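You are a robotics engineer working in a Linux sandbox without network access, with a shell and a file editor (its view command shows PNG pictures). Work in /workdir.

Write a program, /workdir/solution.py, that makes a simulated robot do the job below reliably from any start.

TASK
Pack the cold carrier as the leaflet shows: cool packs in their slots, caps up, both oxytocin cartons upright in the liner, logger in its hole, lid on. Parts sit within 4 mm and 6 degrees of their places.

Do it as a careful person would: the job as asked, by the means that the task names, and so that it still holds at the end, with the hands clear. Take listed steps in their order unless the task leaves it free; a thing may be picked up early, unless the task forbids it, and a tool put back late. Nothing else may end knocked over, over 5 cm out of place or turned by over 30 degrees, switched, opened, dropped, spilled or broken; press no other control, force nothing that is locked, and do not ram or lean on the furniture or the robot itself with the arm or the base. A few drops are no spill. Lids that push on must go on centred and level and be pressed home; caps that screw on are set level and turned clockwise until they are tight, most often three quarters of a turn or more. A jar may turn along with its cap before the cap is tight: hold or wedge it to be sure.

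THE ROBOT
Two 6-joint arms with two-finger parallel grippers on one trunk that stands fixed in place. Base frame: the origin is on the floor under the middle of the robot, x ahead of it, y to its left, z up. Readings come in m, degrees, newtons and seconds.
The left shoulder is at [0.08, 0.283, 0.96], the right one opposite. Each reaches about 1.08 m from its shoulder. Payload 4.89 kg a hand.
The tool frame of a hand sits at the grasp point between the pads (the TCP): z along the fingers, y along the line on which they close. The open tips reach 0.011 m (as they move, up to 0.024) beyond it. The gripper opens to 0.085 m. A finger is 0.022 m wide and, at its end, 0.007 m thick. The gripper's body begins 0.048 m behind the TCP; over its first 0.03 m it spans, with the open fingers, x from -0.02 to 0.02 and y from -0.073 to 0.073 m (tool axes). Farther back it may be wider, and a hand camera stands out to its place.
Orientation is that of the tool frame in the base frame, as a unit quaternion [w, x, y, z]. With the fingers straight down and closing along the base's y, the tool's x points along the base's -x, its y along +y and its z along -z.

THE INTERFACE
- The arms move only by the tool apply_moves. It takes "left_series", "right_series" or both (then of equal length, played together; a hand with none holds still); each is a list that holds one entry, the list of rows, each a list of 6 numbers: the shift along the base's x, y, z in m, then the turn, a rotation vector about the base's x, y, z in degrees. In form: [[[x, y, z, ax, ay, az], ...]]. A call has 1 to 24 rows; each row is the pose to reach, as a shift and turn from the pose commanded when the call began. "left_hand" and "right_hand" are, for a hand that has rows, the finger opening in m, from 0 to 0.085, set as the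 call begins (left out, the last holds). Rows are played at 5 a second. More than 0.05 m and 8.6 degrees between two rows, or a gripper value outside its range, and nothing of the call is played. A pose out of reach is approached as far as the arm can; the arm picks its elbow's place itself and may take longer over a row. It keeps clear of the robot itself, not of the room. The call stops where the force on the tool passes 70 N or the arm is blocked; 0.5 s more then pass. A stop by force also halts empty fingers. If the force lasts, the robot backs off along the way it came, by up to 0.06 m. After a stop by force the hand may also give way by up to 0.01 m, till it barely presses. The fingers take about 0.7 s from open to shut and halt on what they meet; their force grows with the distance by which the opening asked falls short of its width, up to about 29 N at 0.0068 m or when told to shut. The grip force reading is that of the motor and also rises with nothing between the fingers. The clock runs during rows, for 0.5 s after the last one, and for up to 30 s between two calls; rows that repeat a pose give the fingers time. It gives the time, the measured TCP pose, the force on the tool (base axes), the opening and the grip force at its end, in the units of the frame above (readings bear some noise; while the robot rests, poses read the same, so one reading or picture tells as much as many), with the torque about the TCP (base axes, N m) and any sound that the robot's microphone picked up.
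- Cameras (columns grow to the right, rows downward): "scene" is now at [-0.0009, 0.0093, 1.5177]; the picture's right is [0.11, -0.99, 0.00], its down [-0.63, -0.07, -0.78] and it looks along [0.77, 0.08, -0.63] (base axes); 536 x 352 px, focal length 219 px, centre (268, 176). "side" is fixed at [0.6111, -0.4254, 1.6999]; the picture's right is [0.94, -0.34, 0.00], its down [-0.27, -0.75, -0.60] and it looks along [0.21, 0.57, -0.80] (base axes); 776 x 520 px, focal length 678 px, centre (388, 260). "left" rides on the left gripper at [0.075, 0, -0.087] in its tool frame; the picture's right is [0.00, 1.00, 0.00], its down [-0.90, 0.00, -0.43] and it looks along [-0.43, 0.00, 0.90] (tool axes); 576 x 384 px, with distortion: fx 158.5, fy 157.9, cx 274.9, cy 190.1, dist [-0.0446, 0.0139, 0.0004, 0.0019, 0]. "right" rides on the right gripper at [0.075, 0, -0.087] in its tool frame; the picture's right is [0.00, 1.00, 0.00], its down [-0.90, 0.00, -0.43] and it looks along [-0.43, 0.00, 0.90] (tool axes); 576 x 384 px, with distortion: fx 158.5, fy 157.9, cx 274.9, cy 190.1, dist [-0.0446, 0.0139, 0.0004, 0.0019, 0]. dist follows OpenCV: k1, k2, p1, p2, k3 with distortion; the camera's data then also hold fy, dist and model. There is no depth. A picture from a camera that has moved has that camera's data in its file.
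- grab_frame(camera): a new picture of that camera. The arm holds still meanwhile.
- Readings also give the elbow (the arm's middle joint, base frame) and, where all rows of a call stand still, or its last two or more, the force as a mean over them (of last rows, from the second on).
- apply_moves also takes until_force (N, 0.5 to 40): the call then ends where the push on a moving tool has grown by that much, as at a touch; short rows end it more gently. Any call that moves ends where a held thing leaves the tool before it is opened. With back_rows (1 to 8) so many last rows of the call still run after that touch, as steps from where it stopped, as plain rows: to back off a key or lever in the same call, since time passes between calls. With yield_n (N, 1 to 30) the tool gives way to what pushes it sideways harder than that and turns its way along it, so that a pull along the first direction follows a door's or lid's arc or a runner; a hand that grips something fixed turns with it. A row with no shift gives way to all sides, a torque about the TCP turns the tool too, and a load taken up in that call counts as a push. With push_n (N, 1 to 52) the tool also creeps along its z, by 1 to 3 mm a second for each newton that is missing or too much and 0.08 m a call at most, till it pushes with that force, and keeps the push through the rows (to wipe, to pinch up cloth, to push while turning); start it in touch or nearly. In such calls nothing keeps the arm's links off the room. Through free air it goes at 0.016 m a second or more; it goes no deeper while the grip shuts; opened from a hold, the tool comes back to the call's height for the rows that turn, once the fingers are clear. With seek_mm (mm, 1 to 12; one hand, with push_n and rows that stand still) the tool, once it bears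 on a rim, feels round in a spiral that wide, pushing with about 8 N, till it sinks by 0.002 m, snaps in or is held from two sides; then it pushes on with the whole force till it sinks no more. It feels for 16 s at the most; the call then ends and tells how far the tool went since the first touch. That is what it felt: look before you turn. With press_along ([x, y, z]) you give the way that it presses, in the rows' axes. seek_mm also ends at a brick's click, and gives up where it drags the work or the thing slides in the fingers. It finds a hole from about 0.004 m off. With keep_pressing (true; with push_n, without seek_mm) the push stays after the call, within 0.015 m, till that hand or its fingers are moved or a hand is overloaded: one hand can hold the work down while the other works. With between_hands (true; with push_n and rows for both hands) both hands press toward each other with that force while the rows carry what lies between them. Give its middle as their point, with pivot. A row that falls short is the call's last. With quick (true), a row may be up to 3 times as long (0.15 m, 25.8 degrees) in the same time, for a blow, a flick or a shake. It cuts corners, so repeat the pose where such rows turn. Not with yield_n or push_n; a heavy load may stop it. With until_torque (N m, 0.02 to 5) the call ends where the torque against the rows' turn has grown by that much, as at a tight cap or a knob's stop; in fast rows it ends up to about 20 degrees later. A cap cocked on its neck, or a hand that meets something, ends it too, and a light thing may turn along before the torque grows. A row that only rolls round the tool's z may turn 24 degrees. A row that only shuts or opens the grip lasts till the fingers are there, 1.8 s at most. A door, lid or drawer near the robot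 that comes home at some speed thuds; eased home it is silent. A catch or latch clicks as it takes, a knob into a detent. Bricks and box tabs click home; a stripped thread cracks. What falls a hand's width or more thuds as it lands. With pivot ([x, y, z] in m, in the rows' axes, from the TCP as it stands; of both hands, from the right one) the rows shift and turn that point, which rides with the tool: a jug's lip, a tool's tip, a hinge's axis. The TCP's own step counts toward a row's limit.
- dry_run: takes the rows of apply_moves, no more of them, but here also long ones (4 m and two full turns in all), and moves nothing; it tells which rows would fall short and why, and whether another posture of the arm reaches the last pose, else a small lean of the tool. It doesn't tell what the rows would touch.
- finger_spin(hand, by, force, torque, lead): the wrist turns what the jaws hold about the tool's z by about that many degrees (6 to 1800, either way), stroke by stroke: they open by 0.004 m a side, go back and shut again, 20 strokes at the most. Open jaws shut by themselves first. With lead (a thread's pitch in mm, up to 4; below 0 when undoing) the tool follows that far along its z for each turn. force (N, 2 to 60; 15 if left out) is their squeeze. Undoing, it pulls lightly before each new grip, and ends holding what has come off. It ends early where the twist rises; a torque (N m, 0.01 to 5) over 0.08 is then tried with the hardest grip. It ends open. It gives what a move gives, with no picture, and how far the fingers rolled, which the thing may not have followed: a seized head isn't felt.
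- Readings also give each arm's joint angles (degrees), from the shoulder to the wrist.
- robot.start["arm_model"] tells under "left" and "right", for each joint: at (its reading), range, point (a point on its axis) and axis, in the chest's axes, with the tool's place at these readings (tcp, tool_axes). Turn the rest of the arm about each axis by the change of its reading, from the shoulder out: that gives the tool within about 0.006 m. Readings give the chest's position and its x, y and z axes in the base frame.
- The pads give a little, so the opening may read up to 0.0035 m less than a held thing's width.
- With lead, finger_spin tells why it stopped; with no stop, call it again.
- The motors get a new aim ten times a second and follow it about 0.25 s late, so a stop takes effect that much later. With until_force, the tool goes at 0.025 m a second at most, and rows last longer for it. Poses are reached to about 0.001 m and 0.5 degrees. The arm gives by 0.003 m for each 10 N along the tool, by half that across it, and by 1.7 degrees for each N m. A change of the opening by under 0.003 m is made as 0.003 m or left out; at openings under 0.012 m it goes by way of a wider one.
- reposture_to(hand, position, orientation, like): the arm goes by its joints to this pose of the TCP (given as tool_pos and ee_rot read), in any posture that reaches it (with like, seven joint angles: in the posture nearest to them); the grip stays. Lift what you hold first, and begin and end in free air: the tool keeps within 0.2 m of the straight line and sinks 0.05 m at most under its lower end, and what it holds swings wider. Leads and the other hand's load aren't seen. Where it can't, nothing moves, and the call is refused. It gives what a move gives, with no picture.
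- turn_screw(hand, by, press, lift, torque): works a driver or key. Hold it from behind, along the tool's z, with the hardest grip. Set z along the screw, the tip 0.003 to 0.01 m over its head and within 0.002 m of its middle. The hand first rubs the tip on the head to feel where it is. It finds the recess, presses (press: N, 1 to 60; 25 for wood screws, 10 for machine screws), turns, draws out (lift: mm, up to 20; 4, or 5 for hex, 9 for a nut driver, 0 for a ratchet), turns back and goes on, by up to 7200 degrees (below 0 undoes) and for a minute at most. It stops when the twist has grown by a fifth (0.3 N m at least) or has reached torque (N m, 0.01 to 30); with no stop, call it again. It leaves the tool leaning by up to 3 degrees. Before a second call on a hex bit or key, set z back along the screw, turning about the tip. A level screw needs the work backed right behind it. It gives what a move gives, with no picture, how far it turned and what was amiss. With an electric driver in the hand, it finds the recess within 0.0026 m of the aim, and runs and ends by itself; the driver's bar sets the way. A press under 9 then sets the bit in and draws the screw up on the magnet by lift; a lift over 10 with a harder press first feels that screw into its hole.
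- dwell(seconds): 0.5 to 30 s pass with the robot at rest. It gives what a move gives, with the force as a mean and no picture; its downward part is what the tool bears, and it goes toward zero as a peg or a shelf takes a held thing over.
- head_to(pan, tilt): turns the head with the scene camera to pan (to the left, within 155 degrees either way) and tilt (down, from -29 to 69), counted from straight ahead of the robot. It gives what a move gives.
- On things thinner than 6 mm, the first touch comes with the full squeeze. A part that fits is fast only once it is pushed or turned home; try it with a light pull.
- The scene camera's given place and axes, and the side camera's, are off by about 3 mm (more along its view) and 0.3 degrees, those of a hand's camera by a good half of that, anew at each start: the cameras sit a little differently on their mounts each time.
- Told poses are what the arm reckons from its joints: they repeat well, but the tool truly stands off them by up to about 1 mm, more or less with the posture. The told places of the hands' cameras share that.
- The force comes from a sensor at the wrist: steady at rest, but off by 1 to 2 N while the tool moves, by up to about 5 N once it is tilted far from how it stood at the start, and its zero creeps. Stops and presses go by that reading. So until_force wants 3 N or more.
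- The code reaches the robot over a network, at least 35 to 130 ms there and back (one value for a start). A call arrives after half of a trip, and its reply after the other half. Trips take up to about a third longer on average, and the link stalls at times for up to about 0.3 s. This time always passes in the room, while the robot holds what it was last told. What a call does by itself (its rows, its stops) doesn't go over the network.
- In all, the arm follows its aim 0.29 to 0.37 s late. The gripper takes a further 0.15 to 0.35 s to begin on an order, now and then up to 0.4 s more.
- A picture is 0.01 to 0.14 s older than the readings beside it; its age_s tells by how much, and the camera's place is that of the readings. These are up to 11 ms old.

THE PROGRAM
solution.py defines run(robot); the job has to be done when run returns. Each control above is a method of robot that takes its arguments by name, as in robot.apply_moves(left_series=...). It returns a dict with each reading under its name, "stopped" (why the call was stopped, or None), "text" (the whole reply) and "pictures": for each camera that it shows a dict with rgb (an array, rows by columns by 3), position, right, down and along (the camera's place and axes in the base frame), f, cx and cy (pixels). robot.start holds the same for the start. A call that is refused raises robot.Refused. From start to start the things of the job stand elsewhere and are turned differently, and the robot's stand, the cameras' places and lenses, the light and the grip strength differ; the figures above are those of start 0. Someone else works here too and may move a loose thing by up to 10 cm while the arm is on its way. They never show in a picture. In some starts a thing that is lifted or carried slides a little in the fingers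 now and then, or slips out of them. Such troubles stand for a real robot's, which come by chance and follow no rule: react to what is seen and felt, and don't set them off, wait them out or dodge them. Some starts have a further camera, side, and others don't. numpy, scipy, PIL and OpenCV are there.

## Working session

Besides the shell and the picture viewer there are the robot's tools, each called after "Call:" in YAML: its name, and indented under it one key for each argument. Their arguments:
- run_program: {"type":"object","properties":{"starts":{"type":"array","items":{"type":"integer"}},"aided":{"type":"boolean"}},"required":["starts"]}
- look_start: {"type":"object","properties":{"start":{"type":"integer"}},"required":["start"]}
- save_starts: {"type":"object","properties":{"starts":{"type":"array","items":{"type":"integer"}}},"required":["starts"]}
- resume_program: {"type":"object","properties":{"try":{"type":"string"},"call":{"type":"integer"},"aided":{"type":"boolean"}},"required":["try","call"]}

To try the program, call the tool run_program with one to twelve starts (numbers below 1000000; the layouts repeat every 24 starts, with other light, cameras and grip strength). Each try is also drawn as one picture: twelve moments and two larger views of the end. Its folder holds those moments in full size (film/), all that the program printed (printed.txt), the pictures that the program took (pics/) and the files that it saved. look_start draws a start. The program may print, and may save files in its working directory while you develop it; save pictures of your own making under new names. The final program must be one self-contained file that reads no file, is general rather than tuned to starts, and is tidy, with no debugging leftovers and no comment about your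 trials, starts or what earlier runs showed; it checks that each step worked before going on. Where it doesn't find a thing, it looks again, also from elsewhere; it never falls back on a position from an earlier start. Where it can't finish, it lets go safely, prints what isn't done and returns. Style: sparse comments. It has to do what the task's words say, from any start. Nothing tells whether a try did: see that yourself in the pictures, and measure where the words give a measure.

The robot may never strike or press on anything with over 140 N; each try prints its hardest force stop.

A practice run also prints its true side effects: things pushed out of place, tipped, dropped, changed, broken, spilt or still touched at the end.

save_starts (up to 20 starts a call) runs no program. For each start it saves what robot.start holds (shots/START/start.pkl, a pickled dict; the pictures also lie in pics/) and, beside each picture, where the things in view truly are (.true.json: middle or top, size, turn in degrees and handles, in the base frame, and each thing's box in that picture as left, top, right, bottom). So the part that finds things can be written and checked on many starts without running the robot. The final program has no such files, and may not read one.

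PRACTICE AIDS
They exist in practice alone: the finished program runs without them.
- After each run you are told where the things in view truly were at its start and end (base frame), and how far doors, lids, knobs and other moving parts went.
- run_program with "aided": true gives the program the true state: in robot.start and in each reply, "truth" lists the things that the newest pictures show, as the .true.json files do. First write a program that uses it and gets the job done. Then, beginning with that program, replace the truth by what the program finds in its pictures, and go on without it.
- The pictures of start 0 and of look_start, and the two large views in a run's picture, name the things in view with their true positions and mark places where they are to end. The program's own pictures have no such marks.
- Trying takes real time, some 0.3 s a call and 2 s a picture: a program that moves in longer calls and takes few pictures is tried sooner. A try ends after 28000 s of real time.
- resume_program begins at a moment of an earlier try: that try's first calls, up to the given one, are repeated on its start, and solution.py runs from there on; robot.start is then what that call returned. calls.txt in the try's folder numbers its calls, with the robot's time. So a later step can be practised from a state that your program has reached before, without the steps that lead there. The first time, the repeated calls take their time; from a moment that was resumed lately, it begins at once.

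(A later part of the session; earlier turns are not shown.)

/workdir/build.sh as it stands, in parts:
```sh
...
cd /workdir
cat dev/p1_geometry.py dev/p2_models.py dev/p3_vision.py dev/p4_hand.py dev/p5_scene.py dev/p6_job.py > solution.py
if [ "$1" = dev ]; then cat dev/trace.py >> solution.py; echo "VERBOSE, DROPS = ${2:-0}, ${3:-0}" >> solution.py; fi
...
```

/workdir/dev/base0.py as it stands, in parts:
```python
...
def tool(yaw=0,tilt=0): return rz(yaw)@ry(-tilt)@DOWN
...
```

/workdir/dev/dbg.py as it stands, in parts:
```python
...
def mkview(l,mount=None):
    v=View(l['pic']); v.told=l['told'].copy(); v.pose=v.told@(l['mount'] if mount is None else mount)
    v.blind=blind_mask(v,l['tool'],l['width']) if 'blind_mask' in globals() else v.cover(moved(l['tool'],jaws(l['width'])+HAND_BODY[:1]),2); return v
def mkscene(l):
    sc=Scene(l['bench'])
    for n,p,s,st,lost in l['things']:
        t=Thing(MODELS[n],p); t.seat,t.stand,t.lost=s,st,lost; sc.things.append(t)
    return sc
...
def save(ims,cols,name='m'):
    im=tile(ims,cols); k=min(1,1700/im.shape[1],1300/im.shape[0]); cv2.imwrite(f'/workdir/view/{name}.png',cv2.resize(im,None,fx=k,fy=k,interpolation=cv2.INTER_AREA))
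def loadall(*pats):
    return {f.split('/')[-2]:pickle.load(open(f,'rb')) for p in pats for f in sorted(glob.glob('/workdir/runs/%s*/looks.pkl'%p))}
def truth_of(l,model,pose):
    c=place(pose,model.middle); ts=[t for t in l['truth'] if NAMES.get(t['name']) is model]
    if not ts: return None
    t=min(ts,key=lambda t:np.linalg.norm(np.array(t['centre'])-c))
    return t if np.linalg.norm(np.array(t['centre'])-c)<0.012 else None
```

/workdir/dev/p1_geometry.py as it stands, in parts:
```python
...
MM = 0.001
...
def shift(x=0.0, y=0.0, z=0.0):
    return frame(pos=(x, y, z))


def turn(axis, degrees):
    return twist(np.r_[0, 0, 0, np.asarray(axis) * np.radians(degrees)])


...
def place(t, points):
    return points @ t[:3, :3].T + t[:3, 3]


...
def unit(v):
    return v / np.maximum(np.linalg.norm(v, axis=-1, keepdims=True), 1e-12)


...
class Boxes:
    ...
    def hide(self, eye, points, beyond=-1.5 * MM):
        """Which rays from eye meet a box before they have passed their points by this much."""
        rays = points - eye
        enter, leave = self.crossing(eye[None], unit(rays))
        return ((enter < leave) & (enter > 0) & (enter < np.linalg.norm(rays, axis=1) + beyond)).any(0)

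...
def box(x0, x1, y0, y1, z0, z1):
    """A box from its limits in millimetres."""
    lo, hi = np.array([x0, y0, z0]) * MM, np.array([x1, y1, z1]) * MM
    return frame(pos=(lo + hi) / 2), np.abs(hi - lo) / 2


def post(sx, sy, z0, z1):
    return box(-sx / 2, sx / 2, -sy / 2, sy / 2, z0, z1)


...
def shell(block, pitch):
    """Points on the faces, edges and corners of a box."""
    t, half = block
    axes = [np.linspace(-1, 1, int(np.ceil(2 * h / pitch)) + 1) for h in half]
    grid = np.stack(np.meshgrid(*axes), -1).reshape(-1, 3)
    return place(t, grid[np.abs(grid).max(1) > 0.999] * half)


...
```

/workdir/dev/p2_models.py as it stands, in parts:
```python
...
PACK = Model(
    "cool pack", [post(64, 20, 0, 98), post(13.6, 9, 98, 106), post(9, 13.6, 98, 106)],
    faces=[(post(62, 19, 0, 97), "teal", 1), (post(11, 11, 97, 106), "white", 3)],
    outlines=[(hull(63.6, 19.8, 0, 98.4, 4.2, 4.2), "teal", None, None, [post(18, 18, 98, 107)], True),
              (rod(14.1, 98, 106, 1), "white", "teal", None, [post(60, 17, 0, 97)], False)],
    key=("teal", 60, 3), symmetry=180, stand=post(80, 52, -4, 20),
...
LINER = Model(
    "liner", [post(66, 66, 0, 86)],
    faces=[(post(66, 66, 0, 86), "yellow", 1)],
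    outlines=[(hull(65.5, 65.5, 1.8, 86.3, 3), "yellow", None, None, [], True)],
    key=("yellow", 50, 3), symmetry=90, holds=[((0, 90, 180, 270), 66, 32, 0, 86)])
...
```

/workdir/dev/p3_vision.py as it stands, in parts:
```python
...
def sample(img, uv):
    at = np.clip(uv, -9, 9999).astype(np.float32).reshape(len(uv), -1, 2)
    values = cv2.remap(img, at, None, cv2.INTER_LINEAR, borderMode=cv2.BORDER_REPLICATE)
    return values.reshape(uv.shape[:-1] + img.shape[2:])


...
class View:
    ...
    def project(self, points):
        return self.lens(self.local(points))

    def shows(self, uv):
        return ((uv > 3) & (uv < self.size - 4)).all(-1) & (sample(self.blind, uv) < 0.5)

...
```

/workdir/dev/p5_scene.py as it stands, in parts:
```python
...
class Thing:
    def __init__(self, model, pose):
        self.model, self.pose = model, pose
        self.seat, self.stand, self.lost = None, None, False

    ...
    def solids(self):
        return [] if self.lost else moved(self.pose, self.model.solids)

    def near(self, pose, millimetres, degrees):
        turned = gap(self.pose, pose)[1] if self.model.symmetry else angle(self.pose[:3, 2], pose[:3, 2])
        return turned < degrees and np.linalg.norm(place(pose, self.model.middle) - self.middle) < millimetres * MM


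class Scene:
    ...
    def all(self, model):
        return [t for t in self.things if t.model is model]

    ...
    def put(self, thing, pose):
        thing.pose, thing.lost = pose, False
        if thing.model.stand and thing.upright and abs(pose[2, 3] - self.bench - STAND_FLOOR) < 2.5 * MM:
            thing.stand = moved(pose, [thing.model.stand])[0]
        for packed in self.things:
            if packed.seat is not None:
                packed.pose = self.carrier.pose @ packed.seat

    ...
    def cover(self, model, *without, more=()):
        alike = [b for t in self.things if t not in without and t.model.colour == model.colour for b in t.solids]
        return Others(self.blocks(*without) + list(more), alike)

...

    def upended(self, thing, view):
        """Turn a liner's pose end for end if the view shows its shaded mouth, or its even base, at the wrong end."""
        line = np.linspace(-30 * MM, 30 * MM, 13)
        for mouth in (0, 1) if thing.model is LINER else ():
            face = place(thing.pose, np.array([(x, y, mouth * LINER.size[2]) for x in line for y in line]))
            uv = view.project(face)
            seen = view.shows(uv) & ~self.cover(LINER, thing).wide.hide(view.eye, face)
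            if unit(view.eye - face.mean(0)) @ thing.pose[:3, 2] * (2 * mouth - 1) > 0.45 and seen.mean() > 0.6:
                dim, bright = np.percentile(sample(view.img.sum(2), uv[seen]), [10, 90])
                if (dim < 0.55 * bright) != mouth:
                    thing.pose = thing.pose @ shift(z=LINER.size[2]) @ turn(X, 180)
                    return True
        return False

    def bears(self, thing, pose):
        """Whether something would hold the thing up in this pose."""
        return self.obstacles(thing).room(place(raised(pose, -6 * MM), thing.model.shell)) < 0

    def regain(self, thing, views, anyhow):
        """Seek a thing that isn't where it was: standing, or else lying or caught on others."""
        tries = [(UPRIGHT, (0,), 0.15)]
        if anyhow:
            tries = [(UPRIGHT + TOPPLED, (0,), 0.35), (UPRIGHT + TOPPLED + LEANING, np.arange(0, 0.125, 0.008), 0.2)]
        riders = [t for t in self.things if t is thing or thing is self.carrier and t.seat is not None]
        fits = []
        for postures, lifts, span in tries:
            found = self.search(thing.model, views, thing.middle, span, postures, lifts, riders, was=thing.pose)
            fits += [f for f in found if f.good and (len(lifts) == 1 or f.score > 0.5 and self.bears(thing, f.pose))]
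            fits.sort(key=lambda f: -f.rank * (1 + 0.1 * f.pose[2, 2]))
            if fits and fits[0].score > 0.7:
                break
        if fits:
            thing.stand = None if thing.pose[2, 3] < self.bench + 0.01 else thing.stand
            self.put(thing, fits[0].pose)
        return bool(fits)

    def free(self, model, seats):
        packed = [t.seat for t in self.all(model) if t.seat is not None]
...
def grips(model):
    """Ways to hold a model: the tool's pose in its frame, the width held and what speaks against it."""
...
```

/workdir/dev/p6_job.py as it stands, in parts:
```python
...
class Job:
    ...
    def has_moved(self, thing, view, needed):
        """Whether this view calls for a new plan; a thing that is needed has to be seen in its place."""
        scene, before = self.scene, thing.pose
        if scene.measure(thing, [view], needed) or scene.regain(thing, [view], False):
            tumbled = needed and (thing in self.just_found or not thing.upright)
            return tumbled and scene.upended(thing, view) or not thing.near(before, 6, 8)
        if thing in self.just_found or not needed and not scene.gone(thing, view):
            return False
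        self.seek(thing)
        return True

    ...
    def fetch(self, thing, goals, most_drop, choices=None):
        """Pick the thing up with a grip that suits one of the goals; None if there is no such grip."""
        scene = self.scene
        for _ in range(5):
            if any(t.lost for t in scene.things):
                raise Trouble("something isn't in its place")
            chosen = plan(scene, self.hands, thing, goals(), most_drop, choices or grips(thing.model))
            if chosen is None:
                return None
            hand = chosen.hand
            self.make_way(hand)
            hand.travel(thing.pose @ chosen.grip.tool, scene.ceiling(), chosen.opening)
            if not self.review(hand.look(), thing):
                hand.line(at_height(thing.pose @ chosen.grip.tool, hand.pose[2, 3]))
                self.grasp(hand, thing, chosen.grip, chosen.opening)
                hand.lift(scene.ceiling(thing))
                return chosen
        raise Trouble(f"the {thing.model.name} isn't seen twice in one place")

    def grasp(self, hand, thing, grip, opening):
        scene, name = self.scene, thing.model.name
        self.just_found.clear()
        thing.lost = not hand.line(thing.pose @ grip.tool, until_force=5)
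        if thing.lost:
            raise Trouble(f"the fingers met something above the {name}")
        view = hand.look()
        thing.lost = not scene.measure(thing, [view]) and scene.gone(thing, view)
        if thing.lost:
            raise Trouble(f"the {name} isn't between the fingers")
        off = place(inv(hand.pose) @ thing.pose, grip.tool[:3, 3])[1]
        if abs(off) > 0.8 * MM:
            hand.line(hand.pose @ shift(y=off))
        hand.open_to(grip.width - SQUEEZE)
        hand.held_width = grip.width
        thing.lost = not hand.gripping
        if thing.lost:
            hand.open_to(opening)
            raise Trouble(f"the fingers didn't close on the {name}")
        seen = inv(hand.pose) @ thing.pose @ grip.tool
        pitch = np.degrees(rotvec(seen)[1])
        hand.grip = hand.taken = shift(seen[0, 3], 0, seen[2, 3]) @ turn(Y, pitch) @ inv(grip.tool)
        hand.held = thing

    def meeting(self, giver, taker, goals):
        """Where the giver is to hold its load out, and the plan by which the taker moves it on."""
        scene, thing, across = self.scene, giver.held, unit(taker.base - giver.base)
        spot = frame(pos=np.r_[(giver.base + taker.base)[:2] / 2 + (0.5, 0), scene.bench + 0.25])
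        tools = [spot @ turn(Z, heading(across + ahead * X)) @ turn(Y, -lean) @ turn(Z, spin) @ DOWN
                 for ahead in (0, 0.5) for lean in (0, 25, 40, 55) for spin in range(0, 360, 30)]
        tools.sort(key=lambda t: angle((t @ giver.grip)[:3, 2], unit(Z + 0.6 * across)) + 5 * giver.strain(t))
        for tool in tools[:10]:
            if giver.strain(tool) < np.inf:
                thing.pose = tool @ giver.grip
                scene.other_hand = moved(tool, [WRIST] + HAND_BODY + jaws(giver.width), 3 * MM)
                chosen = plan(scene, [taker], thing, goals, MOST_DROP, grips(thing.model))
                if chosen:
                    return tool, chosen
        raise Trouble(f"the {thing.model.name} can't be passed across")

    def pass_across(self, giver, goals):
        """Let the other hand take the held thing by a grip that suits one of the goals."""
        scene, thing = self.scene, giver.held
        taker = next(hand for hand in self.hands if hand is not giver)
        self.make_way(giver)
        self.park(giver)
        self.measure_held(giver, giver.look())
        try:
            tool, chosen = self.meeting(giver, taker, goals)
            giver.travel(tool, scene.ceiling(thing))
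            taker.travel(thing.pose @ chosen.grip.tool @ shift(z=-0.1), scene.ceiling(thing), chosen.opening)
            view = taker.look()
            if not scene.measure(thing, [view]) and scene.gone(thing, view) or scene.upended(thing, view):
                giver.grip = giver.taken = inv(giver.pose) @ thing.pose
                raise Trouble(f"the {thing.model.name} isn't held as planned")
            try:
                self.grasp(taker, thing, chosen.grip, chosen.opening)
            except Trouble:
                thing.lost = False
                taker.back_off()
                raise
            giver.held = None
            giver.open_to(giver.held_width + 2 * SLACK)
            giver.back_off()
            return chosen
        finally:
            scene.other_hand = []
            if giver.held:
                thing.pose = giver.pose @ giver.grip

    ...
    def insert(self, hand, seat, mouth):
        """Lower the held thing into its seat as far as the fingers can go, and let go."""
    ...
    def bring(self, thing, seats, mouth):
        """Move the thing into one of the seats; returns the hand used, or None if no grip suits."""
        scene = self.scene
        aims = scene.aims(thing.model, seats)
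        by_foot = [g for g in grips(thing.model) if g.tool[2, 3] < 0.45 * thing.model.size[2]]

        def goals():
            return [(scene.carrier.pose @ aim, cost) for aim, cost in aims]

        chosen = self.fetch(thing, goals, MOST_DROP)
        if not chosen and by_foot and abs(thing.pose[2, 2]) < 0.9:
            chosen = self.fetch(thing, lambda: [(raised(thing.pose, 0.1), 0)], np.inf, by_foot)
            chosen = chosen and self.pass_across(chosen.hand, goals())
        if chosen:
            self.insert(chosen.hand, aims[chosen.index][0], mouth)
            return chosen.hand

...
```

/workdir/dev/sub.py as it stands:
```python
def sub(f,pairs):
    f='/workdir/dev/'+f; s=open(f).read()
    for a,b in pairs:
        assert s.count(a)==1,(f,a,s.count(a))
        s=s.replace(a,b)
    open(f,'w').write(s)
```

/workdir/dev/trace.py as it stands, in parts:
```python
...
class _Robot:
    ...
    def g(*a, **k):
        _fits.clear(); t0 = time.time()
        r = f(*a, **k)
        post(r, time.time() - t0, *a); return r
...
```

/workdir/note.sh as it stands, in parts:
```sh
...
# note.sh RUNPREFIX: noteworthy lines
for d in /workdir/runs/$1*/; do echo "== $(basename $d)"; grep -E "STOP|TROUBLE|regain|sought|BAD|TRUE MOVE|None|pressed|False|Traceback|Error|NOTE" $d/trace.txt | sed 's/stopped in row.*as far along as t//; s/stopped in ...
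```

Call:
run_program:
  starts: [22,27,29,30]
  aided: true

```text
start 22: the program ran to its end; ended at 649 s after 289 calls; force stops 0; side effects: none; picture: runs/018_start22/film.png
truly, at the start (base frame, m): cold carrier middle [0.747, 0.07, 0.897], turned -102.0 degrees; cool pack middle [0.709, 0.252, 0.907], turned -89.0 degrees; cool pack middle [0.761, 0.252, 0.907], turned -89.0 degrees; cool pack middle [0.813, 0.253, 0.907], turned -89.0 degrees; cool pack middle [0.865, 0.253, 0.907], turned -89.0 degrees; liner cup middle [0.707, -0.09, 0.893], turned -73.0 degrees; purple oxytocin carton middle [0.76, -0.169, 0.9], turned 2.0 degrees; purple oxytocin carton middle [0.793, -0.078, 0.9], turned -104.0 degrees; temperature logger middle [0.88, 0.052, 0.896], turned -95.0 degrees; carrier lid middle [0.933, -0.078, 0.886], turned -98.0 degrees; cool pack stand middle [0.787, 0.252, 0.862], turned -89.0 degrees
truly, at the end (base frame, m): cold carrier middle [0.748, 0.071, 0.897], turned -102.0 degrees; cool pack middle [0.702, 0.081, 0.917], turned -103.0 degrees; cool pack middle [0.738, 0.025, 0.917], turned 167.0 degrees; cool pack middle [0.758, 0.116, 0.917], turned 168.0 degrees; cool pack middle [0.793, 0.061, 0.917], turned -102.0 degrees; liner cup middle [0.747, 0.07, 0.907], turned -13.0 degrees; purple oxytocin carton middle [0.761, 0.066, 0.918], turned -103.0 degrees; purple oxytocin carton middle [0.733, 0.074, 0.918], turned -103.0 degrees; temperature logger middle [0.689, 0.034, 0.926], turned -25.0 degrees; carrier lid middle [0.747, 0.07, 0.972], turned -102.0 degrees; cool pack stand middle [0.787, 0.252, 0.862], turned -89.0 degrees
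Trying again: injected
Trying again: injected
Trying again: injected

start 27: the program ran to its end; ended at 1407 s after 570 calls; force stops 0; side effects: none; picture: runs/018_start27/film.png
truly, at the start (base frame, m): cold carrier middle [0.76, 0.054, 0.897], turned -98.0 degrees; cool pack middle [0.801, 0.239, 0.907], turned -81.0 degrees; cool pack middle [0.852, 0.247, 0.907], turned -81.0 degrees; cool pack middle [0.904, 0.255, 0.907], turned -81.0 degrees; cool pack middle [0.955, 0.263, 0.907], turned -81.0 degrees; liner cup middle [0.725, -0.089, 0.893], turned -85.0 degrees; purple oxytocin carton middle [0.729, -0.189, 0.9], turned -10.0 degrees; purple oxytocin carton middle [0.809, -0.148, 0.9], turned -76.0 degrees; temperature logger middle [0.887, 0.152, 0.896], turned -90.0 degrees; carrier lid middle [0.937, -0.049, 0.886], turned -91.0 degrees
truly, at the end (base frame, m): cold carrier middle [0.76, 0.054, 0.897], turned -98.0 degrees; cool pack middle [0.727, 0.213, 0.86], turned -18.0 degrees; cool pack middle [0.714, 0.061, 0.917], turned -98.0 degrees; cool pack middle [0.808, 0.048, 0.917], turned -98.0 degrees; cool pack middle [0.766, 0.1, 0.917], turned -8.0 degrees; liner cup middle [0.727, -0.087, 0.893], turned -114.0 degrees; purple oxytocin carton middle [0.729, -0.189, 0.9], turned -10.0 degrees; purple oxytocin carton middle [0.809, -0.148, 0.9], turned -76.0 degrees; temperature logger middle [0.887, 0.152, 0.896], turned -90.0 degrees; carrier lid middle [0.925, -0.057, 0.886], turned -92.0 degrees
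Trying again: injected
Trying again: the cool pack has left the fingers
Trying again: the liner has left the fingers
Trying again: the fingers met something above the cool pack
Trying again: the fingers met something above the cool pack
Trying again: the fingers met something above the cool pack
Trying again: the fingers met something above the cool pack
Trying again: the fingers met something above the cool pack
Trying again: the fingers met something above the cool pack
Trying again: the fingers met something above the cool pack
Trying again: the fingers met something above the cool pack
Trying again: the fingers met something above the cool pack
Trying again: the fingers met something above the cool pack
Trying again: the fingers met something above the cool pack
Trying again: the fingers met something above the cool pack
Trying again: the fingers met something above the cool pack
Trying again: the fingers met something above the cool pack
Trying again: the fingers met something above the cool pack
Trying again: the fingers met something above the cool pack
Not done (a cool pack wouldn't go in); still to pack: cool pack, liner, carton, logger, lid

start 29: the program ran to its end; ended at 1437 s after 455 calls; force stops 0; side effects: none; picture: runs/018_start29/film.png
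truly, at the start (base frame, m): cold carrier middle [0.74, 0.062, 0.897], turned -82.0 degrees; cool pack middle [0.694, 0.22, 0.907], turned -86.0 degrees; cool pack middle [0.746, 0.223, 0.907], turned -86.0 degrees; cool pack middle [0.798, 0.226, 0.907], turned -86.0 degrees; cool pack middle [0.85, 0.23, 0.907], turned -86.0 degrees; liner cup middle [0.709, -0.092, 0.893], turned -73.0 degrees; purple oxytocin carton middle [0.776, -0.171, 0.9], turned 18.0 degrees; purple oxytocin carton middle [0.794, -0.071, 0.9], turned -88.0 degrees; temperature logger middle [0.919, 0.232, 0.896], turned -59.0 degrees; carrier lid middle [0.921, -0.084, 0.886], turned -87.0 degrees; cool pack stand middle [0.772, 0.225, 0.862], turned -86.0 degrees
truly, at the end (base frame, m): cold carrier middle [0.74, 0.062, 0.897], turned -82.0 degrees; cool pack middle [0.906, 0.077, 0.882], turned 90.0 degrees; cool pack middle [0.693, 0.055, 0.917], turned -81.0 degrees; cool pack middle [0.747, 0.016, 0.917], turned -172.0 degrees; cool pack middle [0.786, 0.068, 0.917], turned -82.0 degrees; liner cup middle [0.709, -0.092, 0.893], turned -73.0 degrees; purple oxytocin carton middle [0.776, -0.171, 0.9], turned 18.0 degrees; purple oxytocin carton middle [0.794, -0.071, 0.9], turned -88.0 degrees; temperature logger middle [0.686, 0.167, 0.892], turned -89.0 degrees; carrier lid middle [0.921, -0.084, 0.886], turned -87.0 degrees; cool pack stand middle [0.772, 0.225, 0.862], turned -86.0 degrees
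Trying again: injected
Trying again: the cool pack can't be passed across
Trying again: the cool pack can't be passed across
Trying again: the cool pack can't be passed across
Trying again: the cool pack can't be passed across
Trying again: the cool pack can't be passed across
Trying again: the cool pack can't be passed across
Trying again: the cool pack can't be passed across
Trying again: the cool pack can't be passed across
Trying again: the cool pack can't be passed across
Trying again: the cool pack can't be passed across
Trying again: the cool pack can't be passed across
Trying again: the cool pack can't be passed across
Trying again: the cool pack can't be passed across
Trying again: the cool pack can't be passed across
Trying again: the cool pack can't be passed across
Trying again: the cool pack can't be passed across
Not done (a cool pack wouldn't go in); still to pack: cool pack, liner, carton, logger, lid

start 30: the program ran to its end; ended at 753 s after 279 calls; force stops 0; side effects: none; picture: runs/018_start30/film.png
truly, at the start (base frame, m): cold carrier middle [0.752, 0.092, 0.897], turned -82.0 degrees; cool pack middle [0.684, 0.252, 0.907], turned -94.0 degrees; cool pack middle [0.736, 0.249, 0.907], turned -94.0 degrees; cool pack middle [0.788, 0.245, 0.907], turned -94.0 degrees; cool pack middle [0.84, 0.241, 0.907], turned -94.0 degrees; liner cup middle [0.737, -0.051, 0.893], turned -92.0 degrees; purple oxytocin carton middle [0.714, -0.176, 0.9], turned -15.0 degrees; purple oxytocin carton middle [0.805, -0.1, 0.9], turned -90.0 degrees; temperature logger middle [0.911, 0.189, 0.896], turned -72.0 degrees; carrier lid middle [0.914, -0.108, 0.886], turned -87.0 degrees; cool pack stand middle [0.762, 0.247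, 0.862], turned -94.0 degrees
truly, at the end (base frame, m): cold carrier middle [0.752, 0.092, 0.897], turned -82.0 degrees; cool pack middle [0.799, 0.099, 0.917], turned -82.0 degrees; cool pack middle [0.705, 0.086, 0.917], turned -83.0 degrees; cool pack middle [0.759, 0.047, 0.917], turned -172.0 degrees; cool pack middle [0.896, 0.088, 0.86], turned 21.0 degrees; liner cup middle [0.737, -0.051, 0.893], turned -92.0 degrees; purple oxytocin carton middle [0.714, -0.176, 0.9], turned -15.0 degrees; purple oxytocin carton middle [0.805, -0.1, 0.9], turned -90.0 degrees; temperature logger middle [0.859, 0.234, 0.916], turned -73.0 degrees; carrier lid middle [0.918, -0.108, 0.886], turned -87.0 degrees; cool pack stand middle [0.762, 0.247, 0.862], turned -94.0 degrees
Trying again: injected
Trying again: the cool pack can't be gripped
Trying again: the cool pack can't be gripped
Trying again: the cool pack can't be gripped
Trying again: the cool pack can't be gripped
Trying again: the cool pack can't be gripped
Trying again: the cool pack can't be gripped
Trying again: the cool pack can't be gripped
Trying again: the cool pack can't be gripped
Trying again: the cool pack can't be gripped
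Trying again: the cool pack can't be gripped
Trying again: the cool pack can't be gripped
Trying again: the cool pack can't be gripped
Trying again: the cool pack can't be gripped
Trying again: the cool pack can't be gripped
Trying again: the cool pack can't be gripped
Trying again: the cool pack can't be gripped
Trying again: the cool pack can't be gripped
Not done (a cool pack wouldn't go in); still to pack: cool pack, liner, carton, logger, lid
```

```bash
cd /workdir; for s in 22 27 29 30; do echo == $s; awk '/INJECT/{f=1} f' runs/018_start$s/trace.txt | grep -E "STOP|TROUBLE|regain|sought|fetched|release|NOTE|Trace" | sed 's/stopped in row.*as far along as t//; s/stopped in row.*the force on the tool changed[^F]*//' | cut -c1-160 | head -42; done
```

```text
== 22
  229 #110 NOTE INJECT topple liner 0.008732811362692485
  240 #114 TROUBLE injected
  257 #123   regain liner True 1.3s [0.689, -0.131, 0.882] err [-0.4  0.4 -0.6] yaw 43.8 tilt 89.9/90 ['0.97/0.99', '0.97/0.98', '0.96/0.99', '0.96/0.99']
  257 #123 sought liner
  277 #131 fetched liner ('right', '21s', 'cost 11.8 w 65.9/84 tilt 50', array([ 0. , 20.9, 91.1]))
  293 #138 release liner [ 0.1 -0.4 42.3]
  313 #148 fetched carton ('right', '25s', 'cost 3.1 w 55.8/75 tilt 10', array([-0. , -1.7, 99.7]))
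  313 #148 NOTE INJECT topple carton 0.015
  326 #153 TROUBLE injected
  343 #162   regain carton True 2.3s [0.692, -0.061, 0.861] err [-0.2  0.1 -2.6] yaw -0.5 tilt 90.0/90 ['0.92/0.98', '0.92/0.98', '0.89/1.00', '0.93/0.83']
  343 #162 sought carton
  343 #162 fetched carton None
  368 #170 fetched carton ('left', '28s', 'cost 0.7 w 55.8/75 tilt -90', array([ 0. , 14. , 32.5]))
  373 #172   held NOTE slid fill 0.92 sup 1.00 n 82 sur 12 ev 70/96 loose [-1.2 -0.5 -2.1] [-0.  -3.1  0.3] took [-1.2 -0.5 -2.1] 6 err [ 0.8 -0.2 -2.1] yaw -0.
  408 #185   held NOTE slid fill 0.76 sup 0.77 n 17 sur 12 ev 40/53 loose [0.7 1.1 4.3] [-0.1  1.6  0.1] took [0.7 1.1 4.3] 6 err [ 1.9 -1.  -4.4] yaw -0.4 tilt
  421 #192 release carton [ 0.5 15.5 37.9]
  439 #202 fetched carton ('right', '17s', 'cost 2.9 w 55.8/75 tilt 10', array([-0. , -1.7, 99.7]))
  452 #209 release carton [ -0.3 -15.2  36.5]
  474 #220 fetched logger ('left', '26s', 'cost 2.9 w 17.9/36 tilt 20', array([-2.3,  4. , 84.6]))
  474 #220 NOTE INJECT topple logger 0.015
  488 #225 TROUBLE injected
  507 #234   regain logger True 15.4s [0.709, -0.094, 0.857] err [-1.4  0.2 -2.4] yaw 0.5 tilt 90.0/90 ['0.75/0.77', '0.75/0.77', '0.74/0.75', '0.74/0.75']
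  507 #234 sought logger
  507 #234 fetched logger None
  545 #241 fetched logger ('right', '42s', 'cost 2.3 w 17.5/36 tilt 90', array([ -0. , -23. ,  26.6]))
  593 #259 release logger [ 48.6 -48.4  50.9]
  614 #270 fetched lid ('right', '25s', 'cost 1.4 w 69.8/85 tilt 30', array([ 0. ,  3.1, 66.9]))
  626 #277    STOP right  F [0.2, 1.2, 0.3] w 0.0698 z 1.0029 
  627 #278 release lid [ 0.  -0.9 86.6]
  640 #284    STOP left  F [1.6, -0.7, 3.1] w 0.0 z 1.0318 
== 27
  100 #41 NOTE INJECT topple cool pack 0.01359252852669162
  112 #45 TROUBLE injected
  129 #54   regain cool pack True 2.5s [0.71, 0.212, 0.858] err [-0.1 -8.4 -2.5] yaw -0.9 tilt 90.0/90 ['0.99/1.00', '0.99/1.00', '0.99/1.00', '0.99/1.00']
  129 #54 sought cool pack
  129 #54 fetched cool pack None
  148 #61 fetched cool pack ('left', '22s', 'cost 2.2 w 64.0/82 tilt 90', array([ -0. , -16. ,  33.2]))
  196 #81 release cool pack [47.3 -0.1 21.9]
  217 #92   regain cool pack True 22.3s [0.753, 0.006, 0.917] err [-1.4 -1.4  0.2] yaw -0.9 tilt 178.6/180 ['0.93/0.95', '0.93/0.95', '0.93/0.94', '0.93/0.94']
  217 #92 sought cool pack
  217 #92 fetched cool pack None
  255 #99 fetched cool pack ('left', '30s', 'cost 1.0 w 64.0/82 tilt 5', array([ 0. ,  0.7, 93.9]))
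  258 #101   held NOTE slid fill 0.96 sup 0.94 n 59 sur 14 ev 64/65 loose [ 1.9 -0.8  1.7] [ 0.1  0.4 -0. ] took [ 1.9 -0.8  1.7] 6 err [-0.3 -0.8 -0.8] yaw -0.
  270 #106 release cool pack [ -0.3 -46.3  17.9]
  273 #109 fetched cool pack None
  289 #116 fetched cool pack ('left', '21s', 'cost 1.8 w 64.0/82 tilt 10', array([ 0. ,  1.4, 93.7]))
  303 #123 release cool pack [-0.1 47.9 21.6]
  306 #126 fetched cool pack None
  320 #133    STOP left stopped in row 5 (left hand): the held thing left the tool; the commanded pose is now the measured one F [-0.2, 0.2, -0.7] w 0.0551 z 1.
  321 #134 TROUBLE the cool pack has left the fingers
  332 #141 sought cool pack
  358 #153 sought cool pack
  358 #153 fetched cool pack None
  358 #153 fetched cool pack None
  358 #153 fetched cool pack None
  358 #153 fetched cool pack None
  388 #161 fetched liner ('right', '25s', 'cost 0.2 w 65.9/84 tilt -0', array([ 0. ,  0. , 83.3]))
  398 #165    STOP right F [-0.3, 0.2, 0.6] w 0.0659 z 0.9329 
  400 #166 release liner [144.6 -12.2  -0.7]
  403 #169 NOTE set down [0.727, -0.087, 0.848] tilt 0
  403 #169 fetched cool pack None
  403 #169 fetched cool pack None
  403 #169 fetched cool pack None
  403 #169 fetched cool pack None
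  424 #176    STOP right stopped in row 6 (right hand): the held thing left the tool; the commanded pose is now the measured one F [-0.1, -0.2, -0.4] w 0.0572 z
  425 #177 TROUBLE the liner has left the fingers
  439 #185   regain liner True 2.1s [0.727, -0.088, 0.892] err [ 0.2  0.3 -0.8] yaw -0.6 tilt 0.0/0 ['0.93/0.88', '0.91/0.88', '0.90/0.89', '0.91/0.85']
  439 #185 sought liner
  454 #191 fetched cool pack None
  454 #191 fetched cool pack None
  454 #191 fetched cool pack None
  454 #191 fetched cool pack None
  484 #199 fetched lid ('right', '29s', 'cost 2.9 w 69.9/85 tilt 30', array([ 0. ,  4. , 69.9]))
== 29
  102 #41 NOTE INJECT topple cool pack 0.00386656103212997
  114 #45 TROUBLE injected
  132 #54   regain cool pack True 2.7s [0.87, 0.11, 0.86] err [ 2.4 -7.4 -0.3] yaw 0.2 tilt 90.0/90 ['0.99/0.91', '0.99/0.91', '0.99/0.91', '0.99/0.90']
  132 #54 sought cool pack
  132 #54 fetched cool pack None
  132 #54 fetched cool pack None
  154 #62 fetched cool pack ('left', '26s', 'cost 0.8 w 64.0/82 tilt -0', array([ 0.,  0., 94.]))
  168 #69 release cool pack [  0.1 -47.6  19.5]
  184 #79 fetched cool pack ('left', '14s', 'cost 0.8 w 64.0/82 tilt -0', array([ 0.,  0., 94.]))
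  200 #86 release cool pack [46.6  0.3 18.9]
  220 #97 fetched cool pack ('left', '20s', 'cost 1.1 w 64.0/82 tilt 5', array([ 0. ,  0.7, 93.9]))
  234 #104 release cool pack [ 0.6 47.5 20.7]
  238 #107 fetched cool pack None
  238 #107 fetched cool pack None
  238 #107 fetched cool pack None
  259 #114 fetched logger ('left', '20s', 'cost 1.0 w 18.0/36 tilt 15', array([-1.8,  3.1, 85.2]))
  270 #118    STOP left  F [-0.3, 0.4, 0.3] w 0.018 z 0.9344 
  272 #119 release logger [-111.   -39.1    0.1]
  276 #122 NOTE set down [0.686, 0.167, 0.849] tilt 0
  276 #122 fetched cool pack None
  295 #129 fetched cool pack ('left', '25s', 'cost 10.8 w 64.0/82 tilt 45', array([ -0. , -14.7,   2.6]))
  347 #148 release cool pack [-47.6  -0.6  27.2]
  378 #164   regain cool pack True 23.0s [0.734, 0.109, 0.917] err [ 0.   0.9 -0.4] yaw -0.4 tilt 179.0/180 ['0.97/0.83', '0.97/0.83', '0.71/0.51', '0.78/0.43']
  378 #164 sought cool pack
  378 #164 fetched cool pack None
  415 #171 fetched cool pack ('left', '32s', 'cost 19.4 w 20.0/38 tilt -35', array([10.3,  0. , -6.7]))
  431 #176    STOP left  F [0.7, 1.2, -1.0] w 0.02 z 0.893 
  432 #177 release cool pack [-44.9 173.6  33.1]
  436 #180 NOTE set down [0.906, 0.13, 0.881] tilt 90
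  436 #180 fetched cool pack None
  453 #188 fetched cool pack ('left', '16s', 'cost 5.4 w 20.0/38 tilt -50', array([6.5, 0. , 7.6]))
  457 #190 TROUBLE the cool pack can't be passed across
  492 #194    STOP left  F [0.2, 1.1, -1.0] w 0.02 z 0.8874 
  494 #195 release cool pack [-44.9 174.1  31.9]
  498 #198 NOTE set down [0.906, 0.13, 0.881] tilt 90
  498 #198 fetched cool pack None
  513 #205 fetched cool pack ('left', '21s', 'cost 5.5 w 20.0/38 tilt -50', array([6.5, 0. , 7.6]))
  517 #207 TROUBLE the cool pack can't be passed across
  550 #211    STOP left  F [0.0, 0.7, 0.1] w 0.02 z 0.8883 
  552 #212 release cool pack [-44.8 173.2  32.1]
  556 #215 NOTE set down [0.906, 0.13, 0.881] tilt 90
  556 #215 fetched cool pack None
== 30
  196 #93 NOTE INJECT topple cool pack 0.0027051622098949284
  208 #97 TROUBLE injected
  228 #106   regain cool pack True 2.8s [0.899, 0.08, 0.859] err [ 2.9 -7.7 -1. ] yaw -0.8 tilt 90.0/90 ['0.99/0.91', '0.99/0.91', '0.99/0.90', '0.99/0.90']
  228 #106 sought cool pack
  228 #106 fetched cool pack None
  228 #106 fetched cool pack None
  228 #106 fetched cool pack None
  252 #113 fetched logger ('left', '25s', 'cost 0.6 w 18.0/36 tilt 15', array([-3.5,  0. , 85.2]))
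  260 #116    STOP left h F [-0.6, 1.3, 1.8] w 0.018 z 0.9581 
  262 #118    STOP left h F [-0.6, 1.4, 1.5] w 0.018 z 0.9581 
  264 #119 release logger [-123.6  125.6   22.7]
  267 #122 NOTE set down [0.859, 0.232, 0.849] tilt 0
  282 #130   regain logger False 18.2s [0.859, 0.232, 0.891] err [  0.1  -1.9 -25.1] yaw 0.5 tilt 0.0/0 ['0.77/0.84', '0.75/0.85', '0.76/0.83', '0.75/0.83']
  318 #140   regain logger False 25.8s [0.859, 0.232, 0.891] err [  0.1  -1.9 -25.1] yaw 0.5 tilt 0.0/0 ['0.83/0.83', '0.82/0.83', '0.77/0.87', '0.78/0.86']
  359 #149   regain logger True 41.0s [0.859, 0.233, 0.914] err [-0.  -1.  -2.4] yaw 0.4 tilt 0.3/0 ['0.87/0.93', '0.81/0.86', '0.82/0.83', '0.80/0.85']
  359 #149 sought logger
  359 #149 fetched cool pack None
  359 #149 fetched cool pack None
  359 #149 fetched cool pack None
  406 #157 fetched lid ('right', '51s', 'cost 1.6 w 70.0/85 tilt 20', array([ 0. ,  1.8, 65. ]))
  416 #161    STOP right F [0.3, -0.6, -0.6] w 0.07 z 0.9164 
  418 #162 release lid [222.6 137.7   1.4]
  422 #165 NOTE set down [0.919, -0.108, 0.849] tilt 0
  422 #165 fetched cool pack None
  422 #165 fetched cool pack None
  422 #165 fetched cool pack None
  422 #165 TROUBLE the cool pack can't be gripped
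  443 #173   regain cool pack True 2.1s [0.899, 0.08, 0.859] err [ 3.  -7.8 -1. ] yaw -0.8 tilt 90.0/90 ['0.99/0.93', '0.99/0.92', '0.97/0.94', '0.97/0.94']
  443 #173 sought cool pack
  443 #173 fetched cool pack None
  443 #173 fetched cool pack None
  443 #173 fetched cool pack None
  443 #173 TROUBLE the cool pack can't be gripped
  462 #180   regain cool pack True 1.9s [0.899, 0.08, 0.859] err [ 2.9 -7.6 -0.8] yaw -0.7 tilt 90.0/90 ['0.98/0.90', '0.98/0.89', '0.97/0.89', '0.97/0.89']
  462 #180 sought cool pack
  462 #180 fetched cool pack None
  462 #180 fetched cool pack None
  462 #180 fetched cool pack None
  462 #180 TROUBLE the cool pack can't be gripped
  481 #187   regain cool pack True 2.1s [0.899, 0.08, 0.859] err [ 2.7 -7.6 -0.8] yaw -0.8 tilt 90.0/90 ['0.99/0.90', '0.97/0.92', '0.98/0.90', '0.97/0.90']
  481 #187 sought cool pack
  481 #187 fetched cool pack None
```

```bash
cd /workdir && cat > /tmp/v.py <<'EOF'
exec(open('/workdir/dev/dbg.py').read())
R=loadall('018_start27','018_start29','018_start30')
ims=[]
for name,(a,b) in {'018_start27':(46,62),'018_start29':(46,55),'018_start30':(98,107)}.items():
    L=R[name]; pose=None
    for l in L:
        if l['call']>54 and (name!='018_start30' or l['call']>107):
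            pose=[p for n,p,s,st,lost in l['things'] if n=='cool pack' and abs(p[2,2])<0.3][0]; break
    for l in L:
        if a<=l['call']<=b:
            v=mkview(l); uv=v.project(place(pose,PACK.middle)).astype(int); k=int(0.085*158/np.linalg.norm(place(pose,PACK.middle)-v.eye))
            im=l['pic']['rgb'][max(uv[1]-k,0):uv[1]+k,max(uv[0]-k,0):uv[0]+k,::-1]
            ims.append(cv2.resize(im,(380,380),interpolation=cv2.INTER_CUBIC))
save(ims,4)
EOF
python /tmp/v.py
```

```text
(no output)
```

View /workdir/view/m.png

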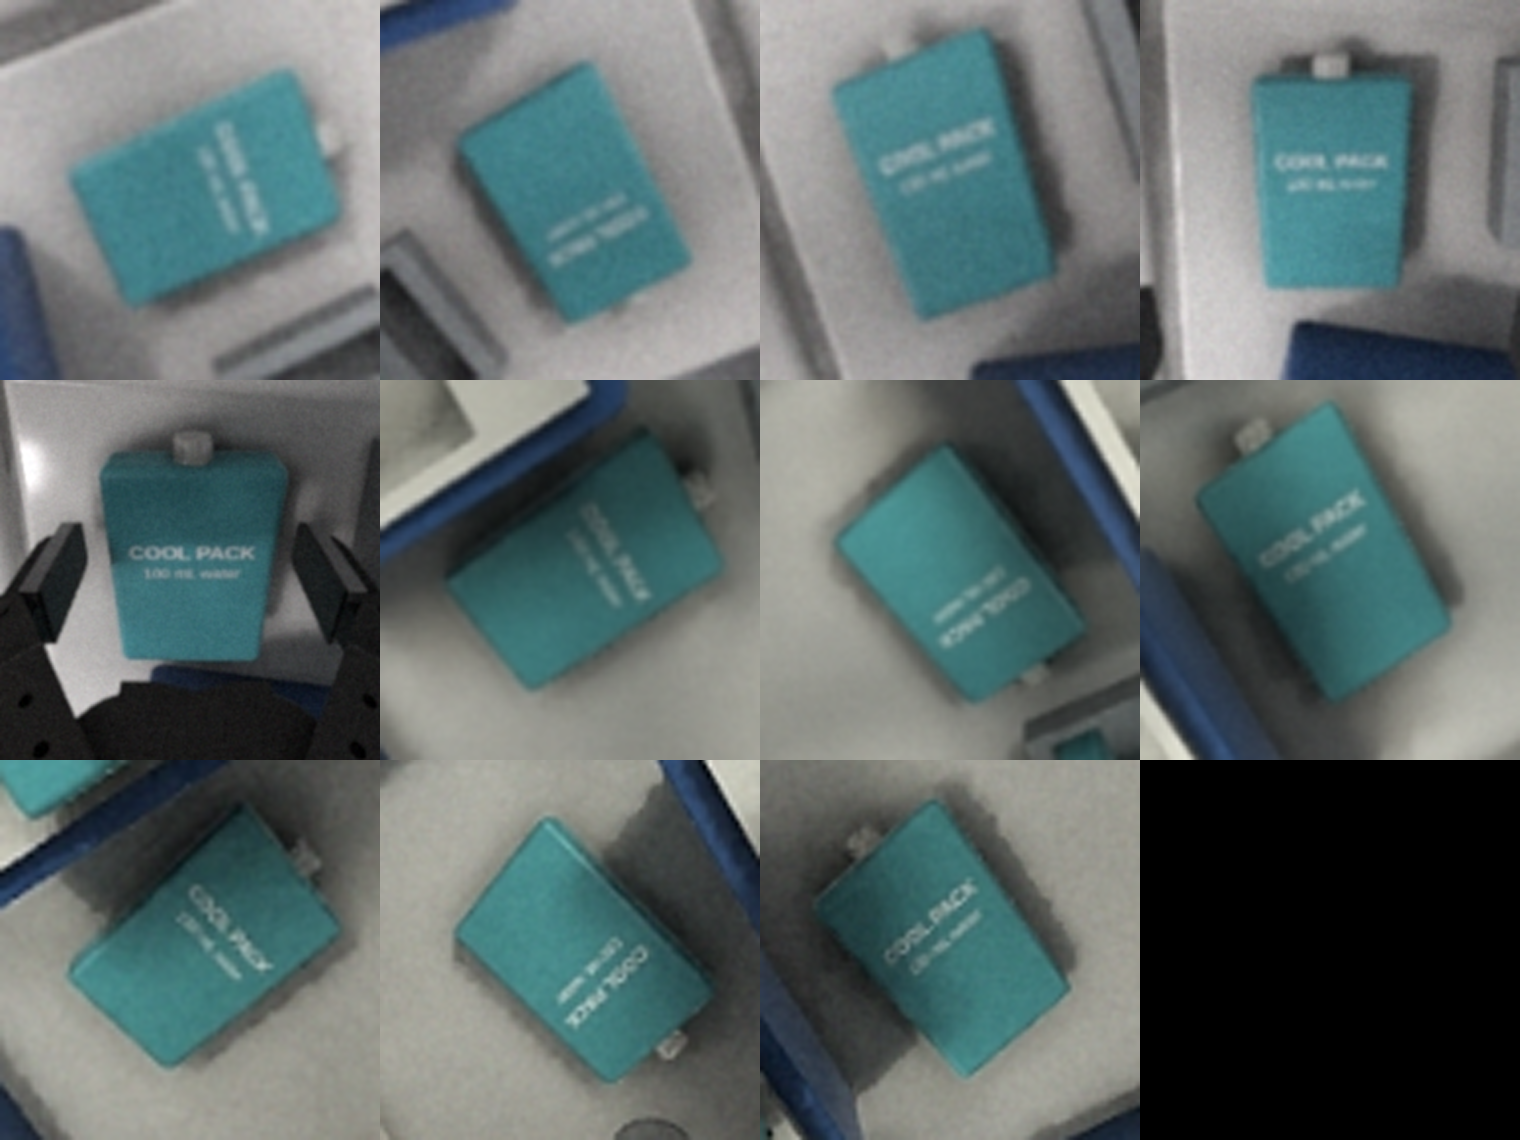

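```bash
cd /workdir && cat > /tmp/v.py <<'EOF'
exec(open('/workdir/dev/dbg.py').read())
R=loadall('015_start0','015_start12','015_start18','015_start3','018_start29','018_start30')
for name,L in R.items():
    prof={}
    for l in L[14:40]:
        if not l['things']: continue
        sc=mkscene(l); v=mkview(l)
        for t in sc.all(PACK):
            if t.seat is not None or t.lost: continue
            for side in (-1,1):
                if unit(v.eye-t.middle)@t.pose[:3,1]*side<0.4: continue
                P=place(t.pose,np.array([(x,side*10,z) for z in range(22,80,3) for x in range(-24,25,2)])*MM); uv=v.project(P)
                if not (v.shows(uv)&~sc.cover(PACK,t).wide.hide(v.eye,P)).all(): continue
                c=sample(v.img,uv); r=(c[:,0]/c[:,1]).reshape(20,-1).mean(1)
                prof.setdefault((side*np.sign(t.pose[0,1]+t.pose[2,1]),t.upright),[]).append(r)
    for k,p in prof.items(): print(name,k,len(p),np.round(np.mean(p,0)*100).astype(int))
print(list(range(22,80,3)))
EOF
python /tmp/v.py
```

```text
015_start0 (np.float64(-1.0), np.True_) 13 [56 55 55 55 55 54 54 54 54 55 61 65 59 66 74 69 55 53 52 52]
015_start12 (np.float64(-1.0), np.True_) 9 [57 55 54 54 54 54 53 53 53 56 62 65 61 65 73 70 58 52 52 51]
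015_start12 (np.float64(1.0), np.True_) 4 [53 53 53 53 53 53 53 53 53 55 63 67 60 66 75 69 55 52 52 52]
015_start18 (np.float64(-1.0), np.True_) 11 [56 54 54 54 54 54 53 53 54 56 63 65 61 68 74 68 55 52 52 52]
015_start18 (np.float64(1.0), np.True_) 4 [55 55 54 54 54 54 54 53 54 56 64 65 59 67 74 67 54 52 52 52]
015_start3 (np.float64(-1.0), np.True_) 15 [56 55 54 54 54 54 54 54 54 56 62 64 58 66 72 64 53 52 52 52]
015_start3 (np.float64(1.0), np.True_) 2 [53 53 53 53 53 53 53 53 54 59 60 60 62 68 65 59 52 52 52 52]
018_start29 (np.float64(-1.0), np.True_) 12 [55 54 53 53 53 53 53 53 53 55 64 65 59 64 73 66 53 51 51 51]
018_start29 (np.float64(1.0), np.False_) 7 [51 51 53 69 76 63 56 67 61 52 51 51 51 51 51 51 51 51 51 51]
018_start30 (np.float64(-1.0), np.True_) 11 [55 54 54 54 54 54 54 53 53 54 62 66 56 63 73 68 53 52 52 52]
018_start30 (np.float64(1.0), np.False_) 6 [53 53 55 70 74 62 57 67 60 53 52 52 52 52 52 52 52 52 52 52]
[22, 25, 28, 31, 34, 37, 40, 43, 46, 49, 52, 55, 58, 61, 64, 67, 70, 73, 76, 79]
```

```bash
cd /workdir && python - <<'EOF'
import sys; sys.path.insert(0,'/workdir/dev')
from sub import sub
s=open('/workdir/dev/p5_scene.py').read()
a=s.index("    def upended(self"); b=s.index("    def bears(self")
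s=s[:a]+'''    def patch(self, thing, view, block, normal):
        """The colours on a part of the thing's face, or None if the view doesn't show it well."""
        points = place(thing.pose, shell(block, 3 * MM))
        uv = view.project(points)
        seen = view.shows(uv) & ~self.cover(thing.model, thing).wide.hide(view.eye, points)
        if unit(view.eye - points.mean(0)) @ thing.pose[:3, :3] @ normal > 0.45 and seen.mean() > 0.6:
            return sample(view.img, uv[seen])

    def upended(self, thing, views):
        """Turn the pose end for end if a liner's shaded mouth, or a pack's print, shows at the wrong end."""
        votes = 0
        for view, side in itertools.product(views, (-1, 1)):
            if thing.model is LINER:
                end = self.patch(thing, view, post(60, 60, 42.5 + 43 * side, 43.5 + 43 * side), side * Z)
                if end is not None:
                    dim, bright = np.percentile(end.sum(1), [10, 90])
                    votes += side if dim < 0.55 * bright else -side
            elif thing.model is PACK:
                bands = [self.patch(thing, view, box(-24, 24, 9 * side, 10 * side, z, z + 16), side * Y)
                         for z in (52, 30)]
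                if all(band is not None for band in bands):
                    upper, lower = (np.mean(band[:, 0] / band[:, 1]) for band in bands)
                    votes += np.sign(upper - lower) * (abs(upper - lower) > 0.04)
        if votes < 0:
            thing.pose = thing.pose @ shift(z=2 * thing.model.solids[0][1][2]) @ turn(X, 180)
        return votes < 0

'''+s[b:]
open('/workdir/dev/p5_scene.py','w').write(s)
sub('p5_scene.py',[("""            thing.stand = None if thing.pose[2, 3] < self.bench + 0.01 else thing.stand
            self.put(thing, fits[0].pose)
""","""            self.put(thing, fits[0].pose)
            if anyhow:
                self.upended(thing, views)
"""),
("self.seat, self.stand, self.lost = None, None, False","self.seat, self.stand, self.lost, self.tried = None, None, False, []"),
("""    def near(self, pose, millimetres, degrees):""","""    def grips(self):
        \"\"\"The model's grips; those like the ones tried more than once cost more.\"\"\"
        def repeats(grip):
            return sum(np.abs((grip.tool - tool) * (1, 1, 1, 25)).max() < 0.25 for tool in self.tried)

        return [g._replace(cost=g.cost + 3 * max(repeats(g) - 1, 0)) for g in grips(self.model)]

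    def near(self, pose, millimetres, degrees):""")])
sub('p6_job.py',[("scene.upended(thing, view) or not thing.near","scene.upended(thing, [view]) or not thing.near"),
("or scene.upended(thing, view):","or scene.upended(thing, [view]):"),
("choices or grips(thing.model))","choices or thing.grips())"),
("MOST_DROP, grips(thing.model))","MOST_DROP, thing.grips())"),
("        self.just_found.clear()\n","        self.just_found.clear()\n        thing.tried.append(grip.tool)\n"),
("by_foot = [g for g in grips(thing.model) if g.tool[2, 3] < 0.45 * thing.model.size[2]]","by_foot = [g._replace(cost=g.cost + 8 * max(g.tool[2, 2], 0))\n                   for g in thing.grips() if g.tool[2, 3] < 0.45 * thing.model.size[2]]")])
EOF
cat > /tmp/v.py <<'EOF'
exec(open('/workdir/dev/dbg.py').read())
import collections
R=loadall('015_start0','015_start12','015_start18','015_start3','018')
for name,L in R.items():
    c=collections.Counter()
    for l in L[14:]:
        if not l['things']: continue
        sc=mkscene(l); v=mkview(l)
        for i,t in enumerate(sc.things):
            if t.seat is not None or t.lost or t.model not in (PACK,LINER) or i==l['held']: continue
            tr=truth_of(l,t.model,t.pose)
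            if not tr: continue
            wrong=np.linalg.norm(t.middle-tr['centre'])>0.005
            p=t.pose; a=sc.upended(t,[v]); t.pose=p@shift(z=2*t.model.solids[0][1][2])@turn(X,180); b=sc.upended(t,[v]); t.pose=p
            c[(t.model.name,'up' if t.upright else 'lie',bool(wrong),bool(a),bool(b))]+=1
    print(name,dict(c))
EOF
python /tmp/v.py
```

```text
015_start0 {('liner', 'up', False, False, False): 13, ('cool pack', 'up', False, False, False): 37, ('liner', 'up', False, False, True): 9, ('cool pack', 'up', True, False, False): 4, ('cool pack', 'up', False, False, True): 1}
015_start12 {('liner', 'up', False, False, False): 13, ('cool pack', 'up', False, False, False): 37, ('liner', 'up', False, False, True): 9, ('cool pack', 'up', True, False, False): 4, ('cool pack', 'up', False, False, True): 1}
015_start18 {('liner', 'up', False, False, False): 13, ('cool pack', 'up', False, False, False): 39, ('liner', 'up', False, False, True): 10, ('cool pack', 'up', True, False, False): 2, ('cool pack', 'up', False, False, True): 1}
015_start3 {('liner', 'up', False, False, False): 21, ('cool pack', 'up', False, False, False): 65, ('liner', 'up', False, False, True): 11, ('cool pack', 'up', False, False, True): 9, ('cool pack', 'up', True, False, False): 2}
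018_start22 {('liner', 'up', False, False, False): 12, ('cool pack', 'up', False, False, False): 41, ('liner', 'up', False, False, True): 10, ('cool pack', 'up', False, False, True): 1, ('liner', 'lie', False, False, False): 2}
018_start27 {('liner', 'up', False, False, False): 86, ('cool pack', 'up', False, False, False): 60, ('liner', 'up', False, False, True): 55, ('cool pack', 'up', False, False, True): 14, ('cool pack', 'lie', True, True, False): 21, ('cool pack', 'lie', True, False, False): 1, ('cool pack', 'up', True, False, False): 23, ('cool pack', 'lie', False, False, False): 50}
018_start29 {('liner', 'up', False, False, False): 43, ('cool pack', 'up', False, False, False): 39, ('liner', 'up', False, False, True): 61, ('cool pack', 'lie', True, False, False): 13, ('cool pack', 'lie', True, True, False): 10, ('cool pack', 'up', False, False, True): 1, ('cool pack', 'up', True, False, False): 2, ('cool pack', 'lie', False, False, False): 51, ('liner', 'up', False, True, False): 16}
018_start30 {('liner', 'up', False, False, False): 58, ('cool pack', 'up', False, False, False): 39, ('liner', 'up', False, False, True): 29, ('cool pack', 'up', True, False, False): 2, ('cool pack', 'lie', True, True, False): 16, ('cool pack', 'lie', True, False, False): 3}
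```

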